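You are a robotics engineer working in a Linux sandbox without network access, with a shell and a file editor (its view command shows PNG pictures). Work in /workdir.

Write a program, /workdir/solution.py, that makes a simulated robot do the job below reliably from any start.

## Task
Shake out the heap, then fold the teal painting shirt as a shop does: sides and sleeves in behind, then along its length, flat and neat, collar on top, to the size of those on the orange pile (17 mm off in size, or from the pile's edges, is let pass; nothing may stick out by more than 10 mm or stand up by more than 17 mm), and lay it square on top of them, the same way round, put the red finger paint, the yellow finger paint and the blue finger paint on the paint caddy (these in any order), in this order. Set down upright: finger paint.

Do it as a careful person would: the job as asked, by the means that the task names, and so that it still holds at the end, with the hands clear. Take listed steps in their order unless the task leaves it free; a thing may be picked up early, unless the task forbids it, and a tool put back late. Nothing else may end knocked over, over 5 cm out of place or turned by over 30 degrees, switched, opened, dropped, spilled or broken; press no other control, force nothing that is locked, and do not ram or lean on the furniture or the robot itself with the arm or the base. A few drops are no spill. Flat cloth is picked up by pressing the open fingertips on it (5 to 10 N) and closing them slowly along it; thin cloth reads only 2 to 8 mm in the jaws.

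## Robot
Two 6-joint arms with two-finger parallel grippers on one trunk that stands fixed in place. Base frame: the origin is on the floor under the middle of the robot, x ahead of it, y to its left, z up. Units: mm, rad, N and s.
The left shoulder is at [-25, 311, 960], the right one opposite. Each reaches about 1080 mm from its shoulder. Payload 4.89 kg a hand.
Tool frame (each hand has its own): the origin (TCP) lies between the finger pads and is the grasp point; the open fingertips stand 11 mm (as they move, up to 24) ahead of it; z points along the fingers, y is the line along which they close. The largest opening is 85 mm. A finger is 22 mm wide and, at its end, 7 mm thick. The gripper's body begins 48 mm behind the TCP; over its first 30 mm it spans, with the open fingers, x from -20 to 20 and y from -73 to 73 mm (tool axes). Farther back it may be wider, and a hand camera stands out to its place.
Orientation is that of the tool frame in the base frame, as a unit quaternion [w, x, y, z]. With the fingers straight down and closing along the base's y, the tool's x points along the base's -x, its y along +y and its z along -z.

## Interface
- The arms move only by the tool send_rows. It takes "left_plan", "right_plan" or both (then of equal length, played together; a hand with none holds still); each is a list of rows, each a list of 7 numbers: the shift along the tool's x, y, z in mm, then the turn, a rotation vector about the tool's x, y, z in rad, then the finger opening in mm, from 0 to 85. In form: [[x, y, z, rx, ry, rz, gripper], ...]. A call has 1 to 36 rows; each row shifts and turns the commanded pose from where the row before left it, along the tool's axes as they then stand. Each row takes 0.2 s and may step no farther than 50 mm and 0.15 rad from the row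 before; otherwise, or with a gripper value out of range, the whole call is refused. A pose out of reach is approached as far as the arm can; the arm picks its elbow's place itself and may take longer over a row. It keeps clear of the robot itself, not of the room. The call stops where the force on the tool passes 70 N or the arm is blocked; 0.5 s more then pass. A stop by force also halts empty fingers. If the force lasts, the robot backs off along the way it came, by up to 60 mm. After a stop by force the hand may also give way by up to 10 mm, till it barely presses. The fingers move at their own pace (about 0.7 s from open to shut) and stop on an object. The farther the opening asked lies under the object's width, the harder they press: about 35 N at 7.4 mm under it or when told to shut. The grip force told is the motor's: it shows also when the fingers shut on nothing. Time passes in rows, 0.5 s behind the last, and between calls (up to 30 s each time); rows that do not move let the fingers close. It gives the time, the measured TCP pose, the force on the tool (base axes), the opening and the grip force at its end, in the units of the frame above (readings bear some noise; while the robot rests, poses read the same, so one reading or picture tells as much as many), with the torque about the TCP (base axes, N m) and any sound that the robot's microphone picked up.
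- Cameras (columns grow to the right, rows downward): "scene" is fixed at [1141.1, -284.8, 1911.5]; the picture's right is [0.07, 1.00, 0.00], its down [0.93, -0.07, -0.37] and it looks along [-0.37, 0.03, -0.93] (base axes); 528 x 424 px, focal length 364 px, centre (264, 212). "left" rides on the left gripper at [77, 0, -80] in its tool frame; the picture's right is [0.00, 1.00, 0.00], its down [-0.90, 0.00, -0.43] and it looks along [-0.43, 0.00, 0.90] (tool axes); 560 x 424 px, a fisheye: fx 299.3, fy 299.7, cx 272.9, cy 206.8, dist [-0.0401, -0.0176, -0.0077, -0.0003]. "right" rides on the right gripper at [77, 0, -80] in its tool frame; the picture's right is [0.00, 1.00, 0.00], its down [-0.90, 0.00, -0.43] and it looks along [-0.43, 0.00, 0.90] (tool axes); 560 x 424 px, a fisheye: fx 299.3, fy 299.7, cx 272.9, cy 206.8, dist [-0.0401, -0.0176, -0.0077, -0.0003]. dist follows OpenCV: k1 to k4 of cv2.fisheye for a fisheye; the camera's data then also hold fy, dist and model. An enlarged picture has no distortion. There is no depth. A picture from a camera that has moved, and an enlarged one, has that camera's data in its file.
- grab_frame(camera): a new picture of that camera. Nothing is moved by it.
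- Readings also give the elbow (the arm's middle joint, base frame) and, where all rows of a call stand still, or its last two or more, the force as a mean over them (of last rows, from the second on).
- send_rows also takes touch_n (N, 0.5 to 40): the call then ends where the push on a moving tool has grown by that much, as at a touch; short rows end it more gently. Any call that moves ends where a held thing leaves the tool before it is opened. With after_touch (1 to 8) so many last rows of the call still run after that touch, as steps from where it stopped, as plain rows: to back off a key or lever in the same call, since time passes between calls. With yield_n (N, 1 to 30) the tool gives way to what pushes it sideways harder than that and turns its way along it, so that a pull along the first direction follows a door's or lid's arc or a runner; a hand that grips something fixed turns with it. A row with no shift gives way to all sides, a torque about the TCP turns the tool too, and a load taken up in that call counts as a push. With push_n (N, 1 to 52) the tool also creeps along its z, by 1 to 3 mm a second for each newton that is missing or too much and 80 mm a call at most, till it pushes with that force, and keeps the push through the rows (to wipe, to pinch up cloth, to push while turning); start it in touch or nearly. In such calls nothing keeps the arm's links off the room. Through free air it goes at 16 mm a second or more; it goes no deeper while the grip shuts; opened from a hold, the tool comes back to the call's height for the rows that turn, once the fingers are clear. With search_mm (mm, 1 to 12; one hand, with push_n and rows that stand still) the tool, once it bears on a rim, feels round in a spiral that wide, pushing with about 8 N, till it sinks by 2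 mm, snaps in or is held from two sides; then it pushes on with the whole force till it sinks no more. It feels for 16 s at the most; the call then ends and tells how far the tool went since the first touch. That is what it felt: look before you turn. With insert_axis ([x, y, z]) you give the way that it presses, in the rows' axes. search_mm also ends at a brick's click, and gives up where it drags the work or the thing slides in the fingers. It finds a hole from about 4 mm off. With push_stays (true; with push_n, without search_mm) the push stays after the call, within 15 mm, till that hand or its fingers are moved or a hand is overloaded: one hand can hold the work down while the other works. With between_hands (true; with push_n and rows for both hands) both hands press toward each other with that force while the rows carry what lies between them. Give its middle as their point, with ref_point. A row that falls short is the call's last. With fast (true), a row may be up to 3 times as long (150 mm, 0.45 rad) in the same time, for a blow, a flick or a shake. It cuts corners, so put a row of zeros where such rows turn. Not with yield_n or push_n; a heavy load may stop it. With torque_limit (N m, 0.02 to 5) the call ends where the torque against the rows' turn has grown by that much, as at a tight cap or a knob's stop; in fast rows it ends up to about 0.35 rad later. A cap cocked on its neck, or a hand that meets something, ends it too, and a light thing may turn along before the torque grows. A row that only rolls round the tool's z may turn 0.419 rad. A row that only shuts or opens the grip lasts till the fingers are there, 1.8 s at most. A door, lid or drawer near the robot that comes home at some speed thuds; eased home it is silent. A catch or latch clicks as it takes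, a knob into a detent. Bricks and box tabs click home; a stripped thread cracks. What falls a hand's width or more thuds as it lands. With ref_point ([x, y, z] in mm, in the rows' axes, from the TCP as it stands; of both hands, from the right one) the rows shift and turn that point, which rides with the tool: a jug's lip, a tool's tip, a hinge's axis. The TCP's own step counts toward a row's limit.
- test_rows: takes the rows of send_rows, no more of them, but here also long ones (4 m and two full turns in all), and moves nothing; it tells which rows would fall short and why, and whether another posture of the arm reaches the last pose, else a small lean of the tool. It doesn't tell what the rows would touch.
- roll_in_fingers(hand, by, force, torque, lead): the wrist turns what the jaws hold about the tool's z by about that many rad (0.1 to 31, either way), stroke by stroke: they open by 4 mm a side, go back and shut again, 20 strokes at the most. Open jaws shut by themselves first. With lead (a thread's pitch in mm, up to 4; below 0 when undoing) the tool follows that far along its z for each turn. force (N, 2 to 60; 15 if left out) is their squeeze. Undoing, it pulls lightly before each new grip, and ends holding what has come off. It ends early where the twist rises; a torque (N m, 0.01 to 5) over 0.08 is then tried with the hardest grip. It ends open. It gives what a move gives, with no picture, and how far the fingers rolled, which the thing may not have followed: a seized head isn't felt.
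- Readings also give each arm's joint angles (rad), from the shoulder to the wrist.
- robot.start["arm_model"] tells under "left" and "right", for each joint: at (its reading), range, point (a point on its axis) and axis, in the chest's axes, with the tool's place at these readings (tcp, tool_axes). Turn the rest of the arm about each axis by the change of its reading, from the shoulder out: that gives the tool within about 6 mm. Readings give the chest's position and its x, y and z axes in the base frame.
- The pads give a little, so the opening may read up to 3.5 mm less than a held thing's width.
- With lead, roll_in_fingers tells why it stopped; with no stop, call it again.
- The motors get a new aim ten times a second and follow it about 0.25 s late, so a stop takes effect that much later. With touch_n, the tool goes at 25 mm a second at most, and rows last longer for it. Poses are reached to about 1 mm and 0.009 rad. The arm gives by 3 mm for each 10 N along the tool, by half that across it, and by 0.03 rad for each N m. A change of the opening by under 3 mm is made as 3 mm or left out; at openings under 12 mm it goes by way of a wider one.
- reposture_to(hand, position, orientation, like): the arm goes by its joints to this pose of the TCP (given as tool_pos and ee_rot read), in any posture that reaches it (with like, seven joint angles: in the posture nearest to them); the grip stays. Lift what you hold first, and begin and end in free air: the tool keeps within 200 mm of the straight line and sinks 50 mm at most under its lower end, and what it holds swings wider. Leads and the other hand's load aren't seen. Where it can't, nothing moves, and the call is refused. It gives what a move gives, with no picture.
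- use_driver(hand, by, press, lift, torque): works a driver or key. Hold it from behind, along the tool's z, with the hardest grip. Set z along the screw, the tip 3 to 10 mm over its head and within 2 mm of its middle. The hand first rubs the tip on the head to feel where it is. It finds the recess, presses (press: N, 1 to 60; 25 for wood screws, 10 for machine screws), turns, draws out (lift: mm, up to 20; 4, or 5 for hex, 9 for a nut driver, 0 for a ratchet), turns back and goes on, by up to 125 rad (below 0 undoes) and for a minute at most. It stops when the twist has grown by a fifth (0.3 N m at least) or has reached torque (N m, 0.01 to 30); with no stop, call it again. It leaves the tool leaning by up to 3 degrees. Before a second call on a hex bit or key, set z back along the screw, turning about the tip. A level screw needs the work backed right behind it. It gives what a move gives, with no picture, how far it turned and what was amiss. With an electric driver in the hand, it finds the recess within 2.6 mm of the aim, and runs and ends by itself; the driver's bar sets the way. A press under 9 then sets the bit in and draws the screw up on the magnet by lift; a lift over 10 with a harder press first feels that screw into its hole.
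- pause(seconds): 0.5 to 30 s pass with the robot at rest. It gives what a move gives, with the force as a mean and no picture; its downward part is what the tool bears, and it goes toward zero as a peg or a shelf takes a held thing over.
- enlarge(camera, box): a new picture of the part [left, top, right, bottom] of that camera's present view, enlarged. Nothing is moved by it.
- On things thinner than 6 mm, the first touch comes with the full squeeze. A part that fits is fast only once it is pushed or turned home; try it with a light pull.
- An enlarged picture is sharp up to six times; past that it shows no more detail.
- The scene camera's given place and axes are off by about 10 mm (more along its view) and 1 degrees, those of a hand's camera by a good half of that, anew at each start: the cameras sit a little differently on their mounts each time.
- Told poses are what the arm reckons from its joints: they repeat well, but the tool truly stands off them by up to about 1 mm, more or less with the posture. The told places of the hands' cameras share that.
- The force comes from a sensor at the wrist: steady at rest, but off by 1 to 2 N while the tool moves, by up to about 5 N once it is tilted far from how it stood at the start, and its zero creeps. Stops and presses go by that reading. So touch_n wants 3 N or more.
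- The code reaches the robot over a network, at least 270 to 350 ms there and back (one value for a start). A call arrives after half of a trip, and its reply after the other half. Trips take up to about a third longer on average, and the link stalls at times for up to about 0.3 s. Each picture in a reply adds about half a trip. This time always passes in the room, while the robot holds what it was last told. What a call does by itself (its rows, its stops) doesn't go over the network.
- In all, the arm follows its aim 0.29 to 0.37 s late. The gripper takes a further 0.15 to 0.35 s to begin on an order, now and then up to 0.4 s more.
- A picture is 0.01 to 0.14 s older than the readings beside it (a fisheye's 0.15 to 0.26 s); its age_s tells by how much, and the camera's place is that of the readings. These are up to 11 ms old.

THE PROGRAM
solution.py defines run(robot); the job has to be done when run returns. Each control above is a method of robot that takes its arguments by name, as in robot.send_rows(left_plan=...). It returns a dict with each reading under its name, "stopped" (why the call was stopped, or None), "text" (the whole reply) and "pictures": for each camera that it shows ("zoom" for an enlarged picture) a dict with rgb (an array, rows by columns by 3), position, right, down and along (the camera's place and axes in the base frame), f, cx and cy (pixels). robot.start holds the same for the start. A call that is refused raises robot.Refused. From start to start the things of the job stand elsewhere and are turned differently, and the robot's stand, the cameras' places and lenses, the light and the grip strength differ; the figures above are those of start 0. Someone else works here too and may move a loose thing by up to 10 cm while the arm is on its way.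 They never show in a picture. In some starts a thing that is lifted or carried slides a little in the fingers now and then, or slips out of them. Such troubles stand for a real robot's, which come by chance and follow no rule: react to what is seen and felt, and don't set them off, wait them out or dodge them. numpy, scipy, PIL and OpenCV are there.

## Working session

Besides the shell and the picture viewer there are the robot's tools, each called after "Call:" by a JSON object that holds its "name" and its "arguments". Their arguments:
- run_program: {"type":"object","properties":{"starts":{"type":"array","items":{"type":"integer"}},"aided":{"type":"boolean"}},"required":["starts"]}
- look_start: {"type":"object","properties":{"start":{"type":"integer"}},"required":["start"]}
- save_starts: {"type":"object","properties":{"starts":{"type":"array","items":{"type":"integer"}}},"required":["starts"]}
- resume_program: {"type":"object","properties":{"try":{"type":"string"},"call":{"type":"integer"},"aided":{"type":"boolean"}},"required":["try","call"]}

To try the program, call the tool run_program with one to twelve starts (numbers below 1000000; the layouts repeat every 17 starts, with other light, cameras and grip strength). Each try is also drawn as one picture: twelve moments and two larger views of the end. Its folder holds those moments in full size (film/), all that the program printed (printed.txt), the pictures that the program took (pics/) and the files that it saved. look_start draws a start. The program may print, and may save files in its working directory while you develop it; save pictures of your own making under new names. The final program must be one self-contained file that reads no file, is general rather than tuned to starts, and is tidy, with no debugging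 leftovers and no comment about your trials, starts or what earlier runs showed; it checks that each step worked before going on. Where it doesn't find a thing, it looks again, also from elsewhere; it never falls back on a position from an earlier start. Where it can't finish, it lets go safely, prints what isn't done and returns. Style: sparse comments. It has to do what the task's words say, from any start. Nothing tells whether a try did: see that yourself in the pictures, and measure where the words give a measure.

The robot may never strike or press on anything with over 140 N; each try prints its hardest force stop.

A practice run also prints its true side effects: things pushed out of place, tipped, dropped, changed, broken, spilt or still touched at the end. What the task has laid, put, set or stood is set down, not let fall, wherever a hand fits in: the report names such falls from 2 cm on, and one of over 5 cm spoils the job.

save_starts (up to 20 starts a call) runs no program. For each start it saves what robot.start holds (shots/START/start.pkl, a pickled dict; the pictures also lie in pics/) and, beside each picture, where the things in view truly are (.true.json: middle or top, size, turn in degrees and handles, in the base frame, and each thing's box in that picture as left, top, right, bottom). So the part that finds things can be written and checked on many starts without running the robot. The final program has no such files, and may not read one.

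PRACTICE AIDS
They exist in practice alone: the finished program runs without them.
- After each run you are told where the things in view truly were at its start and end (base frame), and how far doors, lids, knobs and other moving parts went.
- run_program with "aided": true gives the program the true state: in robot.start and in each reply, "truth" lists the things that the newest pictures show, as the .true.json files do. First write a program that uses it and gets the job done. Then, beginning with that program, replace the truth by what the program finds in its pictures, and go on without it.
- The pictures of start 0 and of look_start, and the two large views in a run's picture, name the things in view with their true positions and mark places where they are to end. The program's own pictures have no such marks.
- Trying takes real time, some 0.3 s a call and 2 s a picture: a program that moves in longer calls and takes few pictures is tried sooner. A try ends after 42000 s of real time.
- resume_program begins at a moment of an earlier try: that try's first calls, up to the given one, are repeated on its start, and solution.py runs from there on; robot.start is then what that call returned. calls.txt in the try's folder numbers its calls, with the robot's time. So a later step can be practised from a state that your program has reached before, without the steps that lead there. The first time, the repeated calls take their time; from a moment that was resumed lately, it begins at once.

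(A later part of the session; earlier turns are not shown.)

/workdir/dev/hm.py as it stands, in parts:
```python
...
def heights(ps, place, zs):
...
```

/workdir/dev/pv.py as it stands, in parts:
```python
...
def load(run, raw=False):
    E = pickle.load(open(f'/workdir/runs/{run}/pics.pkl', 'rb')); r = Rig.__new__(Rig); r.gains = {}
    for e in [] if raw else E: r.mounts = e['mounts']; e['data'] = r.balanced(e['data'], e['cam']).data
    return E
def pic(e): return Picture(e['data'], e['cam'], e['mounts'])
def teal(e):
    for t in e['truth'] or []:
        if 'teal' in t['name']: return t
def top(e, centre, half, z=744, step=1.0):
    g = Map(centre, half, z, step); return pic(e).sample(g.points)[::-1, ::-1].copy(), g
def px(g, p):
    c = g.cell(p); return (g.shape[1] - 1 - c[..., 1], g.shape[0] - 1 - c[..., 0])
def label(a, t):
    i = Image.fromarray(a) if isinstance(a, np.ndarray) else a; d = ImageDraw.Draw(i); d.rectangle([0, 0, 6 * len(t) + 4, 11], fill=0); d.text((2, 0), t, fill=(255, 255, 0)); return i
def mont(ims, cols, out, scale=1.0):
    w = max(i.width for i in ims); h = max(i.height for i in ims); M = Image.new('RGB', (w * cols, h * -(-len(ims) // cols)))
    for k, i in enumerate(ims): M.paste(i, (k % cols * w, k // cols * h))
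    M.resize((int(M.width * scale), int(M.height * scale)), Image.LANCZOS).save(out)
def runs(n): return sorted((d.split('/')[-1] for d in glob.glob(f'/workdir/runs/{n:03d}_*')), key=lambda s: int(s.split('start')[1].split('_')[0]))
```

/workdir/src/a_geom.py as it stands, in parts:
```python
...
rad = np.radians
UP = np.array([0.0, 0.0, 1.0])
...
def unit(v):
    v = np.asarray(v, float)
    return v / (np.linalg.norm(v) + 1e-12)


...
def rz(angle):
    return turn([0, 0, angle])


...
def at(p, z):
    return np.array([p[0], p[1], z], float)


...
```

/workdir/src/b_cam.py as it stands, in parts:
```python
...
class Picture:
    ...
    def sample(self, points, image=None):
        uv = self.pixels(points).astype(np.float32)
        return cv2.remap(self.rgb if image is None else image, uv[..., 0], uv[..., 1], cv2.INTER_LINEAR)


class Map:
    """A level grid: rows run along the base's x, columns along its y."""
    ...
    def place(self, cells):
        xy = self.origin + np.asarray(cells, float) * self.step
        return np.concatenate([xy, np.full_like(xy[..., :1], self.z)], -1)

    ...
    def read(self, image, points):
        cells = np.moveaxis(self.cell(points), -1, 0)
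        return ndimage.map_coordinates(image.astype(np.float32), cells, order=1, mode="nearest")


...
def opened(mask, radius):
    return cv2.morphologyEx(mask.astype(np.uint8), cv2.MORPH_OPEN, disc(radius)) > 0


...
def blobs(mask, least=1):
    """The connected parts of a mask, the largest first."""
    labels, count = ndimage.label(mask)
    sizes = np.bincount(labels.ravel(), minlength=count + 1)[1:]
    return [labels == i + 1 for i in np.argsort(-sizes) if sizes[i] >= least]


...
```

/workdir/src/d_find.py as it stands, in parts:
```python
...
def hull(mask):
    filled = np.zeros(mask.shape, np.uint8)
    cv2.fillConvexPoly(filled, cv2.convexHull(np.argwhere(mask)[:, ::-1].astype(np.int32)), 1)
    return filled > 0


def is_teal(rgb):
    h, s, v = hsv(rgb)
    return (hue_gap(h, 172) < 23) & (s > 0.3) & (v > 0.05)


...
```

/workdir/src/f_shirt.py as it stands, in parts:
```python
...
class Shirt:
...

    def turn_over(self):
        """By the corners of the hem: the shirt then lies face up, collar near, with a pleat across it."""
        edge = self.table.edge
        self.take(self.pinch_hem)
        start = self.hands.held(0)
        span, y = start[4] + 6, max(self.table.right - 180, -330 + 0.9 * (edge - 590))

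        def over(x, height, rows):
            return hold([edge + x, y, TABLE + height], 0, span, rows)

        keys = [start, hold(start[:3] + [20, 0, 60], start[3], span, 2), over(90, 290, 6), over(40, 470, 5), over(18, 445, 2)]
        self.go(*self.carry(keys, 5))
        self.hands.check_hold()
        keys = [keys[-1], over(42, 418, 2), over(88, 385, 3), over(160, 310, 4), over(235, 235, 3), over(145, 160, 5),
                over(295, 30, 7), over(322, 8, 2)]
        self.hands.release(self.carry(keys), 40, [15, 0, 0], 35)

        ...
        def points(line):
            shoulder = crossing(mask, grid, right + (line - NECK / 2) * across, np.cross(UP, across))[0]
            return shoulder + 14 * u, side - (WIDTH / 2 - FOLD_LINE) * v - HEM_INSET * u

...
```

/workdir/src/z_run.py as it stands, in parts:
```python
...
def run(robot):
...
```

View /workdir/pics/fin.png

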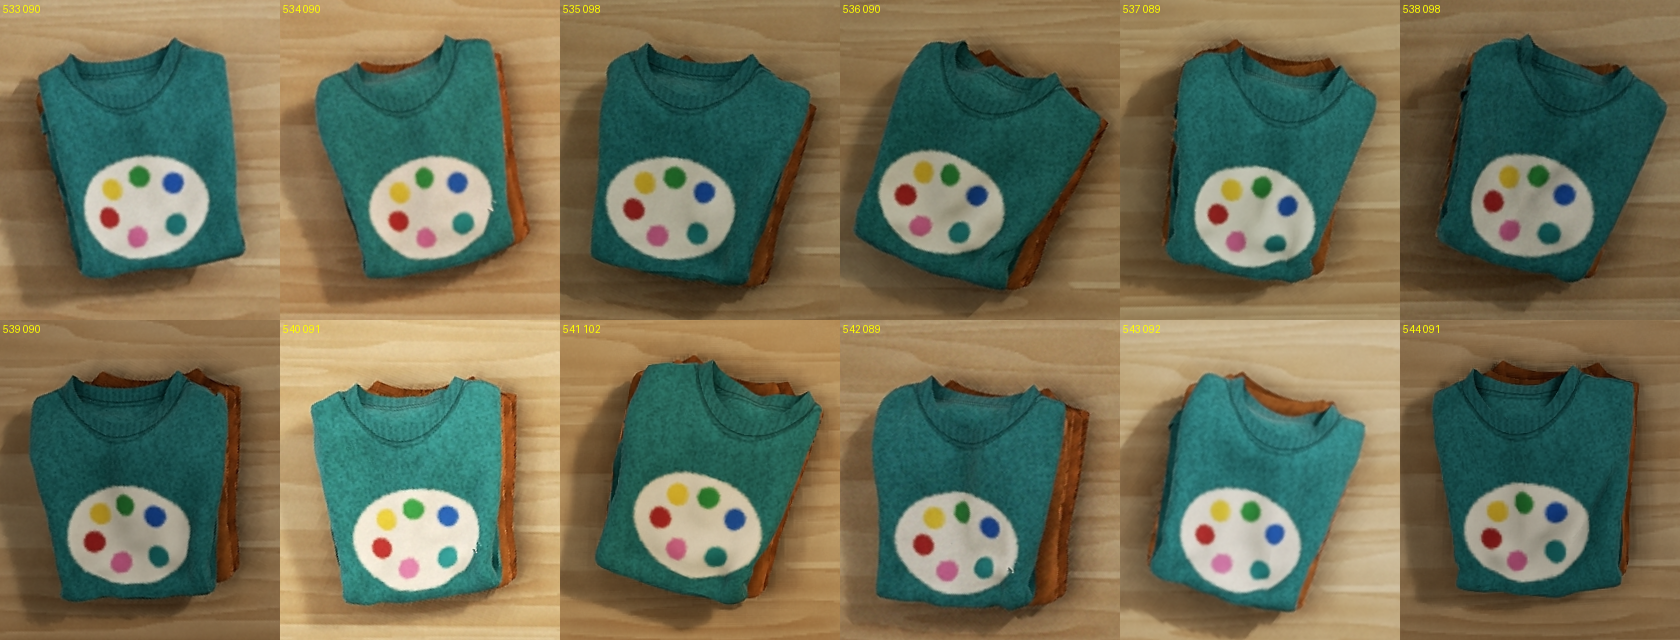

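View /workdir/runs/053_start538/film.png

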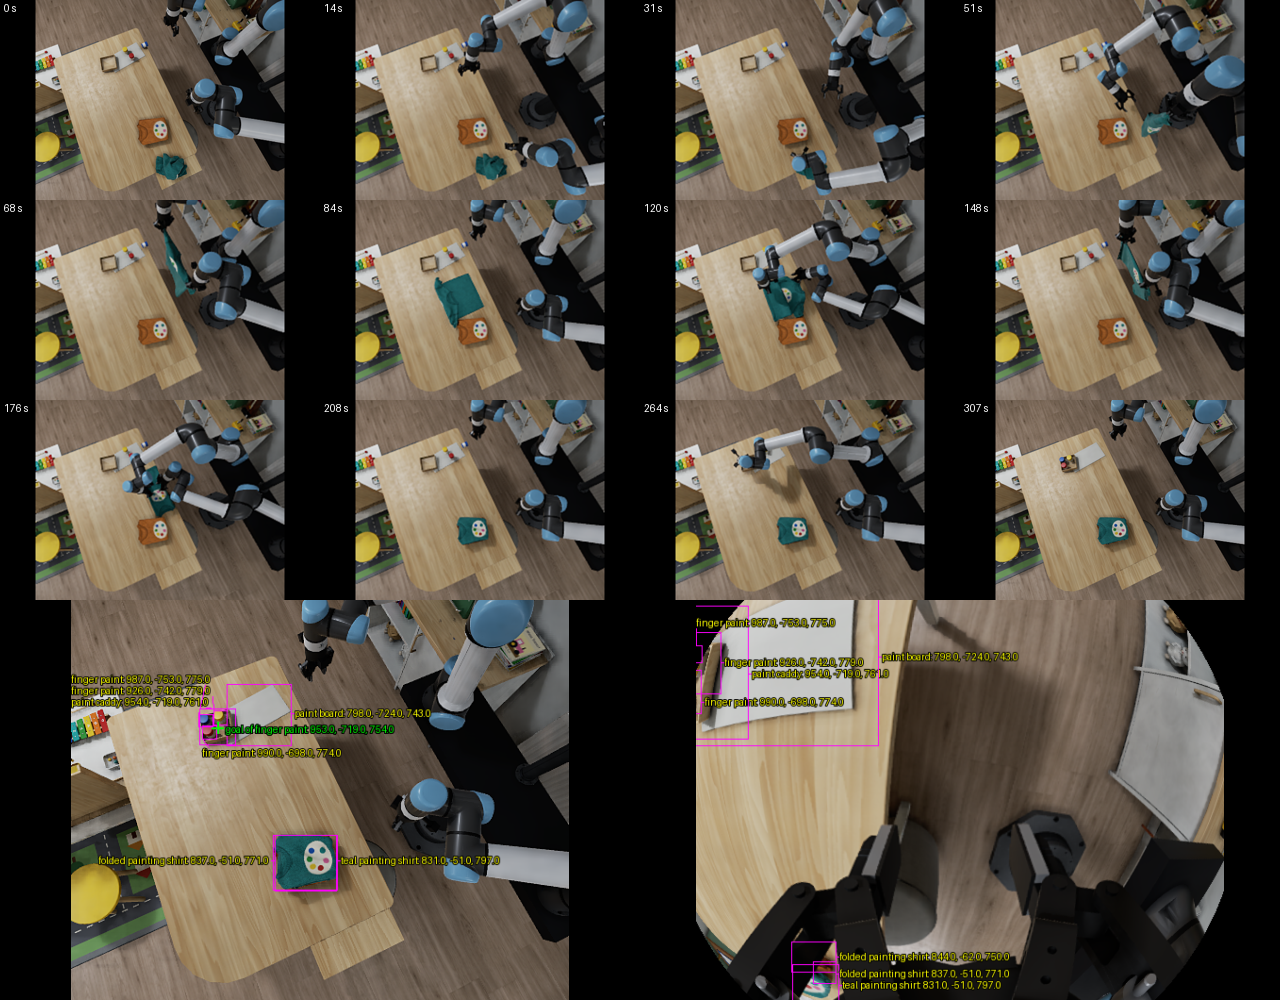

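```bash
cd /workdir && ls runs/053_start538/film runs/053_start538/pics | head -80; cat dev/an.py dev/hm.py dev/dbg.py | cut -c1-260
```

```text
runs/053_start538/film:
00_0s.png
01_14s.png
02_31s.png
03_51s.png
04_68s.png
05_84s.png
06_120s.png
07_148s.png
08_176s.png
09_208s.png
10_264s.png
11_307s.png

runs/053_start538/pics:
000_left.json
000_left.png
000_right.json
000_right.png
000_scene.json
000_scene.png
001_scene.json
001_scene.png
002_zoom.json
002_zoom.png
003_zoom.json
003_zoom.png
005_left.json
005_left.png
007_right.json
007_right.png
009_left.json
009_left.png
010_right.json
010_right.png
013_left.json
013_left.png
014_right.json
014_right.png
017_zoom.json
017_zoom.png
018_scene.json
018_scene.png
019_zoom.json
019_zoom.png
022_left.json
022_left.png
031_right.json
031_right.png
033_right.json
033_right.png
036_right.json
036_right.png
038_right.json
038_right.png
048_scene.json
048_scene.png
051_zoom.json
051_zoom.png
062_zoom.json
062_zoom.png
084_zoom.json
084_zoom.png
085_zoom.json
085_zoom.png
096_zoom.json
096_zoom.png
098_zoom.json
098_zoom.png
100_zoom.json
100_zoom.png
103_right.json
103_right.png
110_right.json
110_right.png
111_zoom.json
111_zoom.png
118_zoom.json
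118_zoom.png
121_right.json
"""an.py run[,run] [starts|-] [scale]: strip, packet and height map of each try, with numbers."""
exec(open('/workdir/dev/hm.py').read().split('ims = []')[0].split('"""', 2)[2]); import re
sel = sys.argv[2].split(',') if len(sys.argv) > 2 and sys.argv[2] != '-' else None; ims = []
def pts(T): return np.array(T['own_corners'] + [T['neck']])
for r in [r for n in sys.argv[1].split(',') for r in runs(int(n))]:
    s = r.split('start')[1]
    if sel and s not in sel: continue
    try: E = load(r)
    except Exception: print(s, 'no pics'); continue
    L = open(f'/workdir/runs/{r}/log.txt').read(); tiles = []; line = s + ' ' + ' '.join(re.findall(r'VAR (.*)', L))
    fs = [e for e in E if e['tag'] == 'fold_onto_pile' and e['zoom']]
    if fs:
        e = fs[0]; T = teal(e); C = pts(T); g = Map(C[4] + [0, -200, 0], [220, 300], 746); m = shirt_mask(pic(e), g)
        try:
            X = [crossing(m, g, at(C[4] + [0, -d, 0], 746), heading(0)) for d in (50, 200, 350)]
            line += f" | w {[round(x[1][0] - x[0][0]) for x in X]} h0h1t2t3n {(C[:, 0] - X[0][0][0]).round().astype(int).tolist()} top {T['top_z']:.0f}"
        except Trouble: pass
        g = Map([0, 0], [245, 115], 0, 1.6); tiles.append(pic(e).sample(g.points @ rz(np.pi / 2).T + at(C[4] + [0, -195, 0], 746))[::-1, ::-1])
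    es = [e for e in E if e['tag'] == 'end' and e['zoom']]
    if es:
        e = es[-1]; T = teal(e); P = [t for x in E for t in (x['truth'] or []) if 'folded' in t['name'] and t['centre'][2] > 765][-1]
        c = at(P['centre'], 796); Rz = rz(rad(P['yaw'] + 90)); g = Map([0, 0], [153, 135], 0, 1.0); rgb = pic(e).sample(g.points @ Rz.T + c)
        t0 = blobs(opened(is_teal(rgb), 2))[0]; m = ndimage.binary_fill_holes(blobs(opened(t0 | is_pale(rgb) & (hsv(rgb)[2] > .6) & hull(t0), 2))[0]); O = outline(m, g)
        W = []
        for x in (-85, -10, 65):
            try: a, b = crossing(m, g, np.array([x, 0, 0.]), heading(np.pi / 2)); W.append(f'{b[1]:.0f}/{a[1]:.0f}')
            except Trouble: W.append('-')
        C = (pts(T) - c) @ Rz
        line += f" | x {O[:,0].min():.0f}..{O[:,0].max():.0f} {np.ptp(O[:,0]):.0f}x{np.ptp(O[:,1]):.0f} {' '.join(W)} tips {C[2,1]-C[3,1]:.0f} n {C[4,1]:.0f} top {T['top_z']:.0f}"
        im = Image.fromarray(rgb[::-1, ::-1].copy()); ImageDraw.Draw(im).rectangle([*px(g, np.array([114.5, 94.5])), *px(g, np.array([-114.5, -94.5]))], outline='yellow'); tiles.append(np.array(im))
        ps = [pic(e) for e in E if e['tag'] == 'packet3d' and e['cam'] != 'scene']
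        if len(ps) > 1:
            Z, q = heights(ps, g.points @ Rz.T + at(c, 0), np.arange(770, 845, 1.0)); ok = (q > 0.3) & cv2.erode(m.astype(np.uint8), disc(8)).astype(bool)
            line += f" med {np.median(Z[ok]):.0f}"; col = cv2.applyColorMap(np.clip((Z - 780) * 255 / 50, 0, 255).astype(np.uint8), cv2.COLORMAP_TURBO)[..., ::-1] * ((q > 0.2) & m)[..., None]
            tiles.append(cv2.resize(col[::-1, ::-1].astype(np.uint8), None, fx=0.5, fy=0.5)); tiles[-1] = np.pad(tiles[-1], ((0, 306 - tiles[-1].shape[0]), (0, 0), (0, 0)))
    print(line.replace(', ', ','), *re.findall(r'TROUBLE.*', L))
    if tiles: ims.append(label(np.concatenate(tiles, 1), s))
mont(ims, min(3, len(ims)), '/workdir/pics/st.png', float(sys.argv[3]) if len(sys.argv) > 3 else 1.0)
"""hm.py run[,run] tag [starts]: height maps by plane sweep."""
exec(open('/workdir/dev/pv.py').read())
def heights(ps, place, zs):
    cost = []
    for z in zs:
        pts = place.copy(); pts[..., 2] = z; G = []; V = []
        for p in ps:
            rgb = p.sample(pts).astype(np.float32); g = np.log(rgb.sum(-1) + 20); g = cv2.GaussianBlur(g, (0, 0), .6) - cv2.GaussianBlur(g, (0, 0), 2.5)
            G.append(g / np.sqrt(cv2.GaussianBlur(g * g, (0, 0), 3) + 1e-5))
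        cost.append(sum(cv2.GaussianBlur(a * b, (0, 0), 3.5) for i, a in enumerate(G) for b in G[:i]) / (len(G) * (len(G) - 1) / 2))
    cost = ndimage.gaussian_filter1d(np.array(cost), 0.8, axis=0); return ndimage.median_filter(zs[cost.argmax(0)], 7), cost.max(0)
ims = []; tag = sys.argv[2]; sel = sys.argv[3].split(',') if len(sys.argv) > 3 else None
for r in [r for n in sys.argv[1].split(',') for r in runs(int(n))]:
    if sel and r.split('start')[1] not in sel: continue
    E = load(r); es = [e for e in E if e['tag'] == tag and e['cam'] != 'scene']
    if len(es) < 2: continue
    T = [teal(e) for e in es if teal(e)][-1]
    if tag == 'packet3d':
        P = [t for x in E for t in (x['truth'] or []) if 'folded' in t['name'] and t['centre'][2] > 765][-1]; c = at(P['centre'], 0); Rz = rz(rad([v for k, v in P.items() if 'turn' in k or 'yaw' in k][0] + 90)); g = Map([0, 0], [140, 130], 0); lo = 780
    else: c = at(T['centre'], 0); Rz = rz(np.pi / 2); g = Map([0, 0], [240, 130], 0); lo = 740
    place = g.points @ Rz.T + c; ps = [pic(e) for e in es]; Z, q = heights(ps, place, np.arange(738, lo + 62, 1.0))
    place[..., 2] = Z; rgb = ps[0].sample(place); ok = (q > 0.3) & (Z > lo + 1)
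    m = ndimage.binary_fill_holes(blobs(opened(is_teal(rgb), 2))[0]); O = outline(opened(m, 3), g)
    col = cv2.applyColorMap(np.clip((Z - lo) * 255 / 50, 0, 255).astype(np.uint8), cv2.COLORMAP_TURBO)[..., ::-1] * (q > 0.2)[..., None]
    zz = Z[m & ok]; print(r, tag, 'top', T['top_z'], 'pct 10/50/90/99', np.percentile(zz, [10, 50, 90, 99]), f"x {O[:,0].min():.0f}..{O[:,0].max():.0f} y {O[:,1].min():.0f}..{O[:,1].max():.0f}")
    im = label(np.concatenate([rgb[::-1, ::-1], col[::-1, ::-1].astype(np.uint8)], 1), f"{r} {T['top_z']}"); d = ImageDraw.Draw(im)
    if tag == 'packet3d': d.rectangle([*px(g, np.array([114.5, 94.5])), *px(g, np.array([-114.5, -94.5]))], outline='yellow')
    for i in range(40, g.shape[0] - 20, 35):
        for j in range(45, g.shape[1] - 30, 28):
            if m[::-1, ::-1][i, j]: d.text((g.shape[1] + j - 5, i - 5), f"{Z[::-1, ::-1][i, j] - lo:.0f}", fill='black')
    ims.append(im)
mont(ims, min(len(ims), 3), '/workdir/pics/st.png', 1.5 if len(ims) < 3 else 1.1)
import time, pickle
def log(*a):
    with open('log.txt', 'a') as f: print(*a, file=f)
def I(v): return [int(round(x)) for x in v]
def shirt_of(reply):
    for t in reply.get('truth', []):
        if 'teal' in t['name']: return t
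PICS = []; TAG = ['']
_call = Rig.call
def _logged(s, name, **k):
    t = time.time(); o = _call(s, name, **k); l = s.reading; s.n = getattr(s, 'n', 0) + 1
    T = shirt_of(o); extra = ''
    if T:
        if T['own_corners'] != getattr(s, 'truth', {}).get('own_corners'): extra = ' T' + ''.join(str(I(c)) for c in T['own_corners'] + [T['neck']]).replace(' ', '') + f" {T['lies_open']} {T['top_z']:.0f}"
        s.truth = T
    for cam, d in (o.get('pictures') or {}).items():
        PICS.append(dict(tag=TAG[0], n=s.n, cam='scene' if cam == 'zoom' else cam, zoom=cam == 'zoom', data=d, truth=o.get('truth'), mounts=s.mounts, told=dict(s.told), edge=getattr(s, 'edge', None)))
    if name not in ('grab_frame', 'enlarge') or extra:
        log(f"{s.n} {name[:4]} r{time.time()-t:.0f} t={o.get('time')} {(o.get('stopped') or '')[:70]}" + ''.join(
        f"|{h[0]}{I(l[h+'_tool_pos'])}F{I(l[h+'_force'])}o{l[h+'_opening']}g{l.get(h+'_grip_force', 0):.0f}".replace(' ', '') for h in HANDS if h + '_plan' in k or k.get('hand') == h) + extra)
    return o
Rig.call = _logged
_play = Rig.play
def _checked(rig, *paths, **k):
    n = max(len(p.rows) for p in paths); P = {h: [rig.told[h]] * n for h in HANDS}
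    for p in paths:
        P[p.hand] = [r[:2] for r in p.wait(n - len(p.rows)).rows]
        m, i = min((spare(p.hand, r[0], r[1]), i) for i, r in enumerate(p.rows)); q, left = joints(p.hand, *p.rows[i][:2])
        if m < 1: log('   SPARE', TAG[0], p.hand, i, '/', len(p.rows), round(m), I(p.rows[i][0]), q.round(2), round(left))
        if getattr(rig, 'edge_x', None):
            def room(r):
                b = bones(p.hand, r[0], r[1])[1][:31]; return np.hypot(np.maximum(0, rig.edge_x - b[:, 0]), np.maximum(0, b[:, 2] - TABLE)).min()
            m, i = min((room(r), i) for i, r in enumerate(p.rows))
            if m < 78: log('   SPARE table', TAG[0], p.hand, round(m), i, '/', len(p.rows))
    g, i = min((elbow_room(a, b), i) for i, (a, b) in enumerate(zip(P['left'], P['right'])))
    if g < 0: log('   SPARE gap', TAG[0], round(g), i, '/', n, I(P['left'][i][0]), I(P['right'][i][0]))
    if TAG[0] in ('fold_onto_pile', 'fold_sides') and n > 20:
        for p in paths:
            steps = np.linalg.norm(np.diff([p.start] + [r[0] for r in p.rows], axis=0), axis=1)
            if rig.grip[p.hand] == 0 and p.grip > 0 and steps[:14].max() > 49: log('   SPARE split', TAG[0], p.hand, steps[:14].round())
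    ok = _play(rig, *paths, **k)
    if not ok and not rig.reading['stopped']:
        log('   SHORT', TAG[0], [I(p.p) for p in paths])
        for p in paths:
            a, A = rig.told[p.hand]; log('     q', rig.reading[p.hand + '_joint angles'], 'want', joints(p.hand, p.p, p.R)[0].round(2), 'left', turn_of(A.T @ p.R).round(2))
            try: log('     ', rig.robot.test_rows(**{p.hand + '_plan': [[float(v) for v in (*(A.T @ (p.p - a)), *turn_of(A.T @ p.R), p.grip)]]})['text'][:400].replace('\n', ' '))
            except Exception as e: log('     ', str(e)[:100])
    return ok
Rig.play = _checked
def traced(cls, *names):
    for name in names:
        def f(self, *a, _f=getattr(cls, name), _n=name, **k):
            old = TAG[0]; TAG[0] = _n; log('==', _n)
            try: r = _f(self, *a, **k)
            finally: TAG[0] = old
            if r is not None: log('  ->', _n, *([np.round(x, 1).tolist() if isinstance(x, (np.ndarray, float)) else x for x in r] if isinstance(r, (tuple, list)) else [r]))
            return r
        setattr(cls, name, f)
_cv = Table.clear_view
def _clear(t, paths=None): t.rig.edge_x = t.edge; return _cv(t, paths)
Table.clear_view = _clear
_hover = Hands.hover
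def _hov(self, spots, z, opening):
    log('  spots', *[(h, I(P), 'az', round(np.degrees(azimuth(R[:, 1])) - 90), 'tilt', round(np.degrees(np.arccos(-R[2, 2] * .99999)))) for h, (P, R) in spots.items()]); return _hover(self, spots, z, opening)
Hands.hover = _hov
def dump(): pickle.dump(PICS, open('pics.pkl', 'wb'))
HEAPS = {0: [737, 237], 1: [866, 495], 2: [747, 443], 3: [861, 192], 4: [735, 435], 5: [789, 138], 6: [748, 143], 7: [791, 491], 8: [802, 238], 9: [815, 247], 10: [850, 389], 11: [817, 239], 12: [799, 245], 13: [854, 490], 14: [787, 341], 15: [824, 398], 16: [
def layout_of(robot):
    T = shirt_of(robot.start)
    return min(HEAPS, key=lambda k: np.hypot(*np.subtract(HEAPS[k], T['centre'][:2]))) if T else globals().get('LAYOUT', 0)
def side_view(s):
    rig = s.rig; h = 'right'; best = None
    for az in (90, 80, 70, 60, 50):
        R = aim(s.table.facing + rad(az), rad(78), rad(90)); p = viewing(s.table.pile + 35 * UP, R, 250, (-0.3, 0, 0.954))
        if spare(h, p, R) > 5 and spare(h, p + 120 * UP, R) > 5 and s.hands.headroom(p, R) > 0: break
    else: return
    s.go(rig.path(h).to(p + 120 * UP, R, 85).to(p).wait(2)); rig.picture(h)
def stereo(s, tag, c, h='left', d=230):
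    old = TAG[0]; TAG[0] = tag; rig = s.rig; az = outward(h, c)
    for off, tilt in ((0, 25), (0, 5), (35, 28), (-35, 28)):
        R = aim(az + rad(off), rad(tilt)); p = viewing(c, R, d, (-0.2, 0, 0.98))
        if spare(h, p, R) > 3: s.go(rig.path(h).to(p, R, 85).wait(2)); rig.picture(h)
    TAG[0] = old
```

```bash
cd /workdir && cat dev/fz.py; cat dev/raw.py; python3 -c "
from PIL import Image
print(Image.open('runs/053_start538/film/11_307s.png').size, Image.open('runs/053_start538/pics/098_zoom.png').size)"; python3 dev/fz.py 053/538 053/537 053/541 053/543 053/533 053/536; ls -t pics | head -3
```

```text
"""fz.py run/start ...: the last look at the packet, large."""
exec(open('/workdir/dev/raw.py').read()); import os
tiles = []
for a in sys.argv[1:]:
    n_, s = a.split('/'); r = f'{int(n_):03d}_start{s}'; d = '/workdir/runs/' + r
    names = sorted(os.path.basename(f)[:-4] for f in glob.glob(d + '/pics/*zoom.png')); o = find_orange(raw(r, '000_scene'))
    c = at(o.mean(0), 798); g = Map(c, [150, 135], 798, 0.6); seen = []
    for n in names:
        rgb = raw(r, n).sample(g.points)
        if is_teal(rgb).mean() > 0.15 and (rgb.max(-1) > 0).mean() > .97: seen.append((n, rgb))
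    n, rgb = seen[-1]; rgb = np.clip(rgb * 1.5, 0, 255).astype(np.uint8); im = Image.fromarray(rgb[::-1, ::-1].copy()); ImageDraw.Draw(im).text((3, 3), s, fill='yellow'); tiles.append(np.array(im))
while len(tiles) % 3: tiles.append(0 * tiles[0])
Image.fromarray(np.concatenate([np.concatenate(tiles[i:i + 3], 1) for i in range(0, len(tiles), 3)])).save('/workdir/pics/fin.png')
import json, glob, sys, numpy as np
from PIL import Image, ImageDraw
exec(open('/workdir/solution.py').read())
def raw(run, name, mounts=None):
    d = json.load(open(f'/workdir/runs/{run}/pics/{name}.json')); d['rgb'] = np.array(Image.open(f'/workdir/runs/{run}/pics/{name}.png').convert('RGB'))
    cam = name.split('_')[1].replace('zoom', 'scene'); return Picture(d, cam, mounts or {cam: np.zeros(6)})
(640, 400) (528, 424)
fin.png
st.png
a.png
```

View /workdir/pics/fin.png

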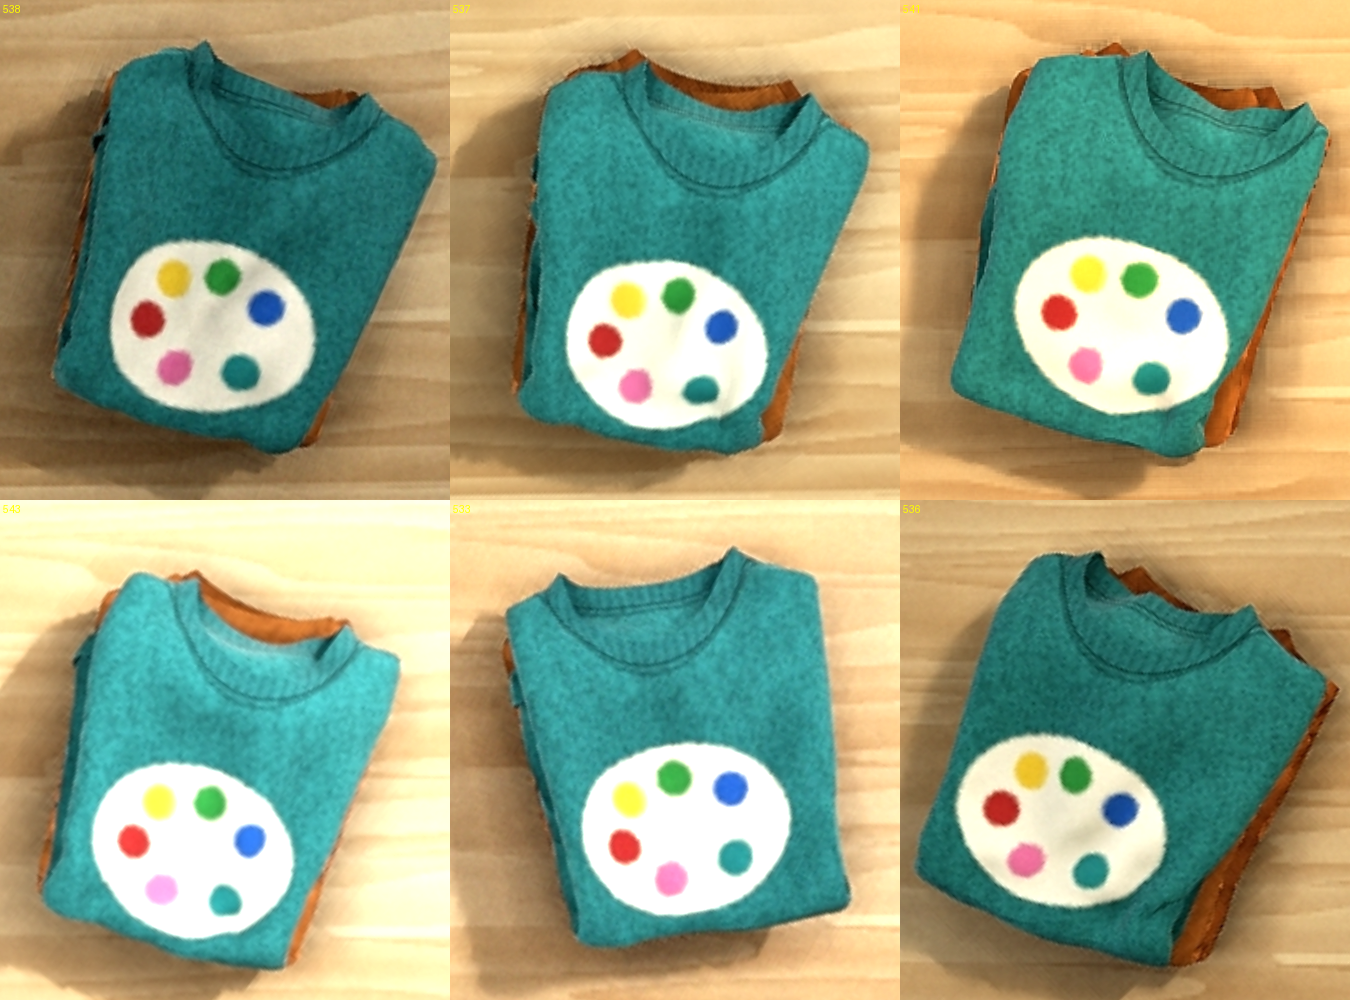

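```bash
cd /workdir && cat dev/pv.py | cut -c1-220; cat > dev/sp.py <<'P'
"""sp.py run[,run]: distances between the true corners at each stage."""
exec(open('/workdir/dev/pv.py').read())
def pts(T): return np.array(T['own_corners'] + [T['neck']])
for r in [r for n in sys.argv[1].split(',') for r in runs(int(n))]:
    try: E = load(r)
    except Exception: continue
    out = []
    for tag in ('turn_over', 'fold_sides', 'fold_onto_pile', 'HANG', 'end'):
        es = [e for e in E if (e['tag'] == tag and e['zoom'] or tag == 'HANG' and e['tag'] == 'fold_onto_pile' and not e['zoom']) and teal(e)]
        if not es: out.append('-'); continue
        C = pts(teal(es[0])); d = lambda a, b: np.linalg.norm(C[a] - C[b])
        if tag in ('turn_over', 'fold_sides'):
            u = unit(C[4] - (C[0] + C[1]) / 2); out.append(f"hem {d(0,1):.0f} tips {d(2,3):.0f} len {(C[4]-(C[0]+C[1])/2)@u:.0f} dn {(C[4]-C[2])@u:.0f},{(C[4]-C[3])@u:.0f}")
        else:
            if tag == 'fold_onto_pile': u = unit(at(C[4] - (C[0] + C[1]) / 2, 0)); v = np.cross(UP, u)
            elif tag == 'HANG': t = es[0]['told']; v = unit(at(t['left'][0] + 20 * t['left'][1][:, 2] - t['right'][0] - 20 * t['right'][1][:, 2], 0)); u = -UP; V = v
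            else: v = V; u = np.cross(v, UP)
            out.append(f"h {(C[0]-C[4])@v:.0f},{(C[1]-C[4])@v:.0f} t {(C[2]-C[4])@v:.0f},{(C[3]-C[4])@v:.0f} dn {(C[4]-C[2])@u:.0f},{(C[4]-C[3])@u:.0f}")
            if tag == 'HANG': w = np.cross(v, UP); out[-1] += f" dep {[round((C[i]-C[4])@w) for i in range(4)]}".replace(', ', ',')
    print(r[9:], ' | '.join(out))
P
python3 dev/sp.py 52
```

```text
"""Helpers to look at the pictures of dev runs."""
import pickle, sys, numpy as np, glob
from PIL import Image, ImageDraw
exec(''.join(open(f).read() for f in sorted(glob.glob('/workdir/src/[a-d]_*.py'))))
def load(run, raw=False):
    E = pickle.load(open(f'/workdir/runs/{run}/pics.pkl', 'rb')); r = Rig.__new__(Rig); r.gains = {}
    for e in [] if raw else E: r.mounts = e['mounts']; e['data'] = r.balanced(e['data'], e['cam']).data
    return E
def pic(e): return Picture(e['data'], e['cam'], e['mounts'])
def teal(e):
    for t in e['truth'] or []:
        if 'teal' in t['name']: return t
def top(e, centre, half, z=744, step=1.0):
    g = Map(centre, half, z, step); return pic(e).sample(g.points)[::-1, ::-1].copy(), g
def px(g, p):
    c = g.cell(p); return (g.shape[1] - 1 - c[..., 1], g.shape[0] - 1 - c[..., 0])
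def label(a, t):
    i = Image.fromarray(a) if isinstance(a, np.ndarray) else a; d = ImageDraw.Draw(i); d.rectangle([0, 0, 6 * len(t) + 4, 11], fill=0); d.text((2, 0), t, fill=(255, 255, 0)); return i
def mont(ims, cols, out, scale=1.0):
    w = max(i.width for i in ims); h = max(i.height for i in ims); M = Image.new('RGB', (w * cols, h * -(-len(ims) // cols)))
    for k, i in enumerate(ims): M.paste(i, (k % cols * w, k // cols * h))
    M.resize((int(M.width * scale), int(M.height * scale)), Image.LANCZOS).save(out)
def runs(n): return sorted((d.split('/')[-1] for d in glob.glob(f'/workdir/runs/{n:03d}_*')), key=lambda s: int(s.split('start')[1].split('_')[0]))
357 hem 317 tips 416 len 173 dn -54,-60 | hem 304 tips 405 len 296 dn 108,94 | h 16,-16 t 48,-30 dn 79,87 | h 39,-14 t 38,-18 dn 45,51 dep [-23,-31,-24,-20] | h 36,-14 t 35,-23 dn 43,37
358 hem 315 tips 413 len 170 dn -58,-55 | hem 314 tips 409 len 263 dn 96,106 | h 32,-32 t 62,-51 dn 74,81 | h 53,1 t 49,-45 dn 35,72 dep [-42,-46,-45,-25] | h 50,-5 t 46,-55 dn 44,61
361 hem 319 tips 394 len 182 dn -59,-52 | hem 314 tips 422 len 304 dn 77,101 | h 14,-14 t 73,-44 dn 92,86 | h 36,-3 t 60,-32 dn 54,64 dep [-33,-28,-26,-14] | h 37,-13 t 56,-36 dn 47,41
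363 hem 313 tips 413 len 184 dn -68,-53 | hem 283 tips 418 len 294 dn 82,99 | h 29,-29 t 65,-39 dn 88,82 | h 19,-15 t 23,-45 dn 48,62 dep [-47,-43,-47,-24] | h 23,-17 t 30,-51 dn 52,54
364 hem 315 tips 418 len 168 dn -80,-61 | hem 300 tips 419 len 286 dn 92,91 | h 25,-25 t 79,-37 dn 101,82 | h 54,-1 t 66,-26 dn 50,52 dep [-31,-23,-30,-13] | h 60,-2 t 66,-28 dn 51,40
367 hem 314 tips 419 len 194 dn -91,10 | hem 318 tips 417 len 250 dn 71,82 | h 13,-13 t 67,-34 dn 90,85 | h 50,-29 t 57,-31 dn 60,76 dep [-19,-20,-34,-24] | h 47,-28 t 55,-33 dn 58,68
368 hem 317 tips 424 len 180 dn -82,-24 | hem 314 tips 399 len 265 dn 51,98 | h 36,-36 t 50,-42 dn 88,82 | h 69,-24 t 16,-46 dn 52,58 dep [-11,-47,-29,-14] | h 67,-34 t 12,-51 dn 45,40
522 hem 318 tips 400 len 182 dn -61,-43 | hem 314 tips 416 len 271 dn 100,114 | h 24,-24 t 48,-36 dn 78,87 | h 42,-37 t 9,-46 dn 35,71 dep [-13,-35,-32,-12] | h 45,-41 t 14,-50 dn 32,63
523 hem 315 tips 427 len 169 dn -63,-81 | hem 303 tips 389 len 291 dn 73,56 | h 16,-16 t 64,-46 dn 83,86 | h 54,-30 t 37,-46 dn 31,66 dep [-28,-26,-28,-22] | h 61,-34 t 38,-49 dn 22,50
526 hem 317 tips 411 len 180 dn -55,-56 | hem 313 tips 417 len 255 dn 72,79 | h 21,-21 t 59,-52 dn 85,83 | h 45,-85 t 6,-35 dn 33,41 dep [-13,-12,-34,-15] | h 46,-89 t 1,-28 dn 33,33
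530 hem 314 tips 437 len 178 dn -61,-72 | hem 312 tips 386 len 257 dn 88,65 | h 24,-24 t 64,-55 dn 81,85 | h 27,-79 t 32,-50 dn 48,62 dep [-22,2,-15,-11] | h 32,-79 t 40,-43 dn 49,56
532 hem 312 tips 423 len 180 dn -85,-42 | hem 281 tips 397 len 302 dn 60,82 | h 31,-31 t 53,-53 dn 78,81 | h 2,-44 t 1,-8 dn 36,23 dep [-29,-42,-33,-16] | h 7,-38 t 11,0 dn 41,23
```

```bash
cd /workdir && ls -d runs/*/pics.pkl | sed 's/_start.*//' | uniq -c | tr '\n' ' '; cat > dev/ed.py <<'P'
"""ed.py run[,run]: both side edges of the packet, each from the hand picture taken most nearly above it."""
exec(open('/workdir/dev/pv.py').read()); import re
ims = []
for r in [r for n in sys.argv[1].split(',') for r in runs(int(n))]:
    try: E = load(r)
    except Exception: continue
    ps = [pic(e) for e in E if e['tag'] in ('packet3d', 'edges') and e['cam'] != 'scene']
    if not ps: continue
    P = [t for x in E for t in (x['truth'] or []) if 'folded' in t['name'] and t['centre'][2] > 765][-1]
    c = at(P['centre'], 800); Rz = rz(rad(P['yaw'] + 90)); g = Map([0, 0], [130, 125], 0, 0.8); halves = []; ys = []
    for side in (1, -1):
        off = lambda p: ((np.array(p.data['position']) - c) @ Rz)[1] * side
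        p = min(ps, key=lambda p: abs(off(p) - 95)); ys.append(round(off(p))); halves.append(p.sample(g.points @ Rz.T + c))
    rgb = np.where(g.points[..., 1:2] > 0, *halves); rgb = (255 * (rgb / 255) ** 0.7).astype(np.uint8)
    ims.append(label(rgb[::-1, ::-1].copy(), f"{r[9:]} L{int(r[9:].split('_')[0]) % 17} {ys} " + ' '.join(re.findall(r'VAR (.*)', open(f'/workdir/runs/{r}/log.txt').read()))))
mont(ims, min(4, len(ims)), '/workdir/pics/st.png', 1.1)
P
python3 dev/ed.py 52
```

```text
      7 runs/005       6 runs/009       1 runs/010       1 runs/011       1 runs/013       1 runs/014      12 runs/015      12 runs/016      12 runs/017      12 runs/018      12 runs/020       1 runs/021       1 runs/022       1 runs/023      12 runs/024       2 runs/025      12 runs/026       1 runs/027       1 runs/028      12 runs/029      12 runs/030      12 runs/031      12 runs/032      12 runs/033      12 runs/034      12 runs/035      12 runs/036      12 runs/041      12 runs/042       8 runs/044       1 runs/045       1 runs/046       1 runs/047       1 runs/048       1 runs/049       1 runs/050       1 runs/051      12 runs/052 
```

View /workdir/pics/st.png

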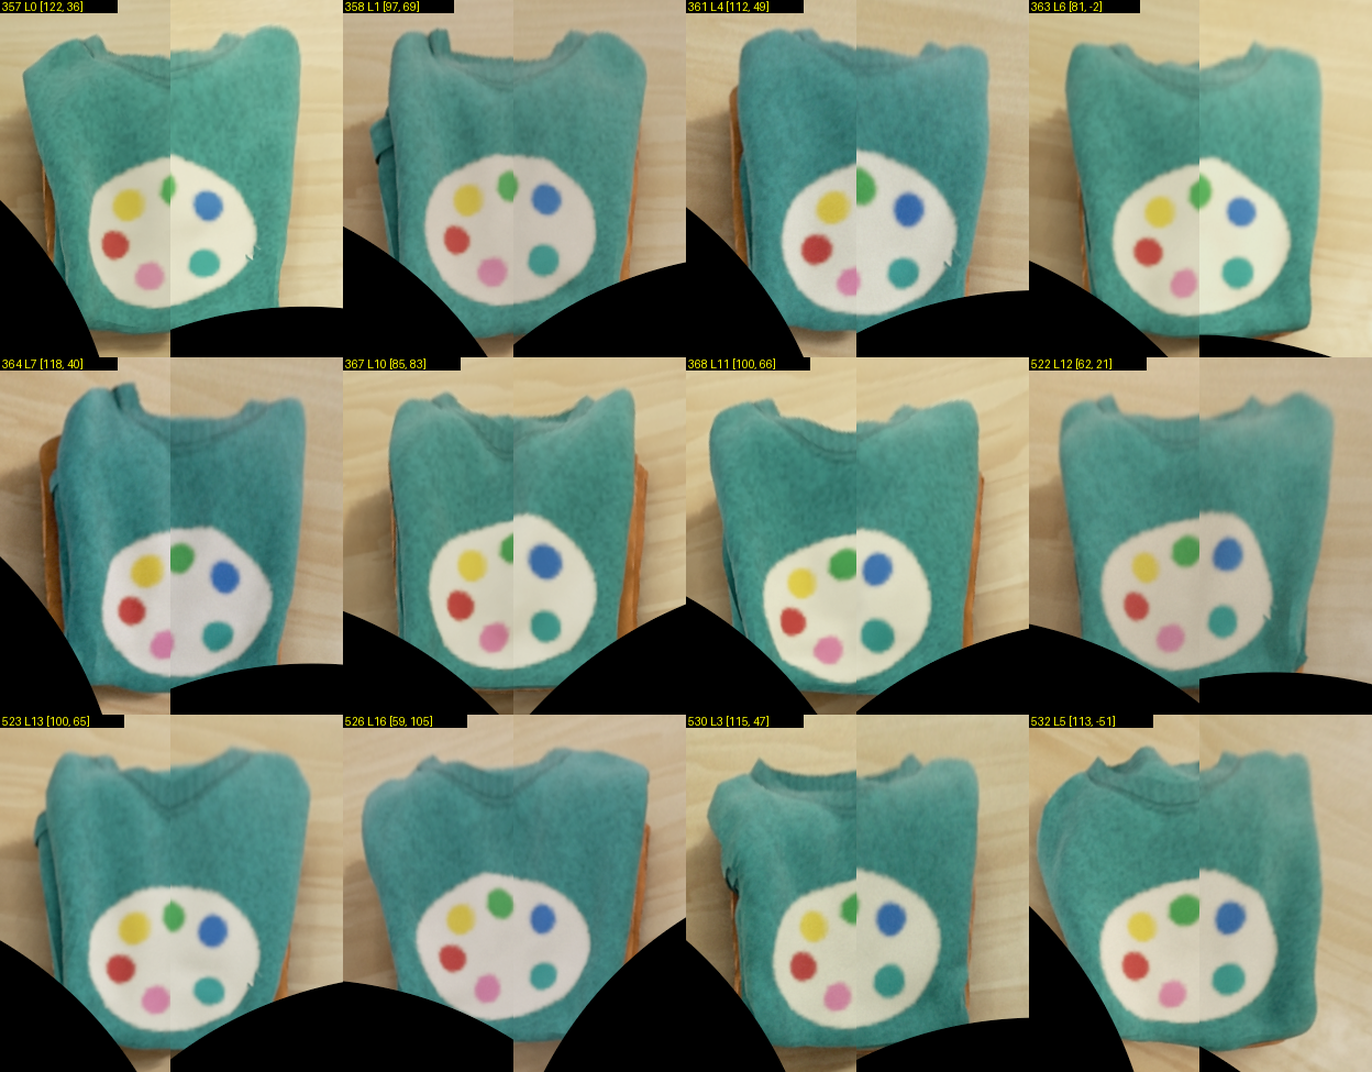

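```bash
cd /workdir && cat > dev/hz.py <<'P'
"""hz.py run[,run]: height maps of the packets with the place of the top."""
exec(open('/workdir/dev/hm.py').read().split('ims = []')[0].split('"""', 2)[2]); import re
ims = []
for r in [r for n in sys.argv[1].split(',') for r in runs(int(n))]:
    try: E = load(r)
    except Exception: continue
    es = [e for e in E if e['tag'] == 'packet3d' and e['cam'] != 'scene']
    if len(es) < 2: continue
    T = [teal(e) for e in es if teal(e)][-1]; P = [t for x in E for t in (x['truth'] or []) if 'folded' in t['name'] and t['centre'][2] > 765][-1]
    c = at(P['centre'], 0); Rz = rz(rad(P['yaw'] + 90)); g = Map([0, 0], [130, 120], 0); place = g.points @ Rz.T + c; ps = [pic(e) for e in es]
    Z, q = heights(ps, place, np.arange(785, 840, 1.0)); place[..., 2] = 800; rgb = pic([e for e in E if e['tag'] == 'end' and e['zoom']][-1]).sample(place)
    m = ndimage.binary_fill_holes(hull(blobs(opened(is_teal(rgb), 2))[0])); ok = (q > 0.3) & m
    col = cv2.applyColorMap(np.clip((Z - 795) * 255 / 35, 0, 255).astype(np.uint8), cv2.COLORMAP_TURBO)[..., ::-1] * ok[..., None]
    im = label(col[::-1, ::-1].astype(np.uint8), f"{r[9:]} top {T['top_z']:.0f} med {np.median(Z[ok]):.0f} p99 {np.percentile(Z[ok], 99):.0f}"); d = ImageDraw.Draw(im)
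    for name, C in zip('0123n', (np.array(T['own_corners'] + [T['neck']]) - c) @ Rz): x, y = px(g, C[:2]); d.text((x - 3, y - 5), name, fill='white')
    ims.append(im)
mont(ims, min(6, len(ims)), '/workdir/pics/st.png', 1.1)
P
python3 dev/hz.py 52
```

```text
(no output)
```

View /workdir/pics/st.png

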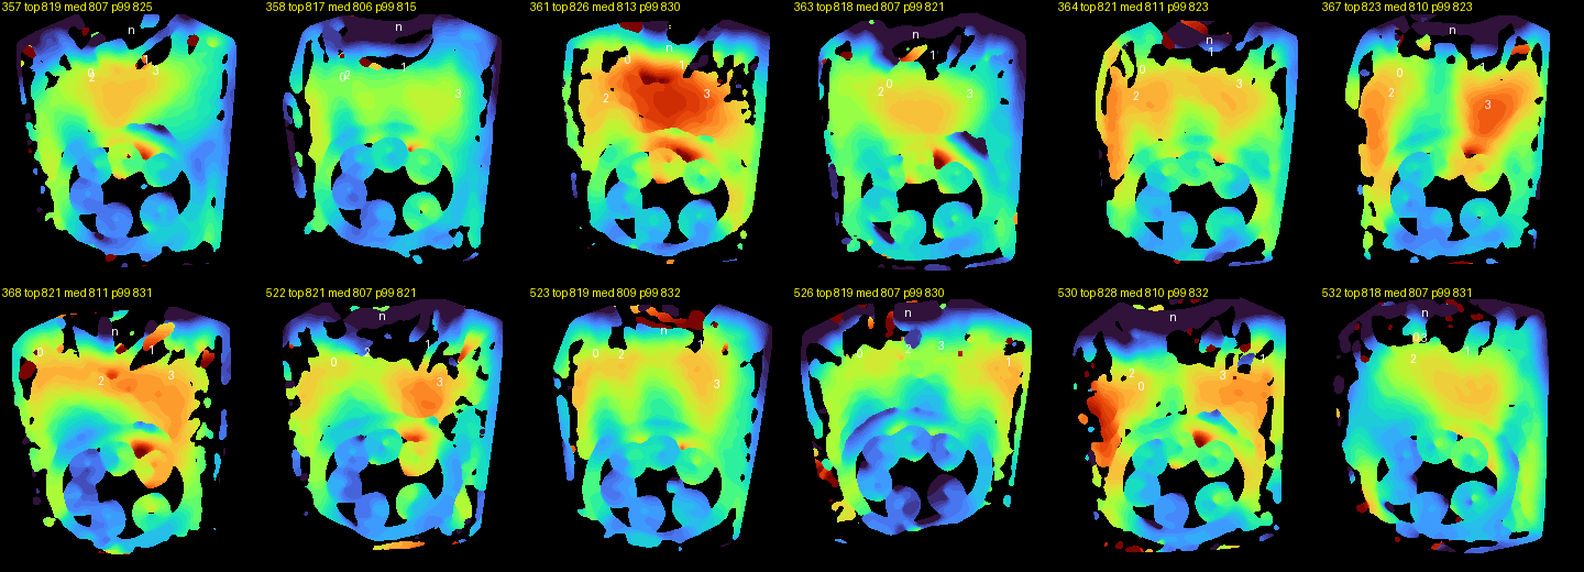

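```bash
cd /workdir && cat > dev/hr.py <<'P'
"""hr.py run starts: the shirt after the first lay, after turn_over and as a strip."""
exec(open('/workdir/dev/pv.py').read()); import re
ims = []
for r in [r for n in sys.argv[1].split(',') for r in runs(int(n))]:
    if len(sys.argv) > 2 and sys.argv[2] != '-' and r.split('start')[1] not in sys.argv[2].split(','): continue
    E = load(r)
    for tag in sys.argv[3].split(','):
        for e in [e for e in E if e['tag'] == tag and e['zoom'] and teal(e)][:1]:
            T = teal(e); C = np.array(T['own_corners'] + [T['neck']]); rgb, g = top(e, (C[4] + (C[0] + C[1]) / 2) / 2, [200, 240], 746, 1.0)
            im = label((255 * (rgb / 255) ** 0.7).astype(np.uint8), f"{r[9:]} {tag} {T['top_z']:.0f} " + ' '.join(re.findall(r'VAR (.*)', open(f'/workdir/runs/{r}/log.txt').read()))); d = ImageDraw.Draw(im)
            for c in C: x, y = px(g, c[:2]); d.ellipse([x - 2, y - 2, x + 2, y + 2], fill='red'); d.text((x + 4, y - 5), f'{c[2] - 740:.0f}', fill='red')
            ims.append(im)
mont(ims, min(int(sys.argv[4]) if len(sys.argv) > 4 else 3, len(ims)), '/workdir/pics/st.png', float(sys.argv[5]) if len(sys.argv) > 5 else 1.0)
P
python3 dev/hr.py 52 358,361,367 turn_over,fold_sides,fold_onto_pile
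```

```text
(no output)
```

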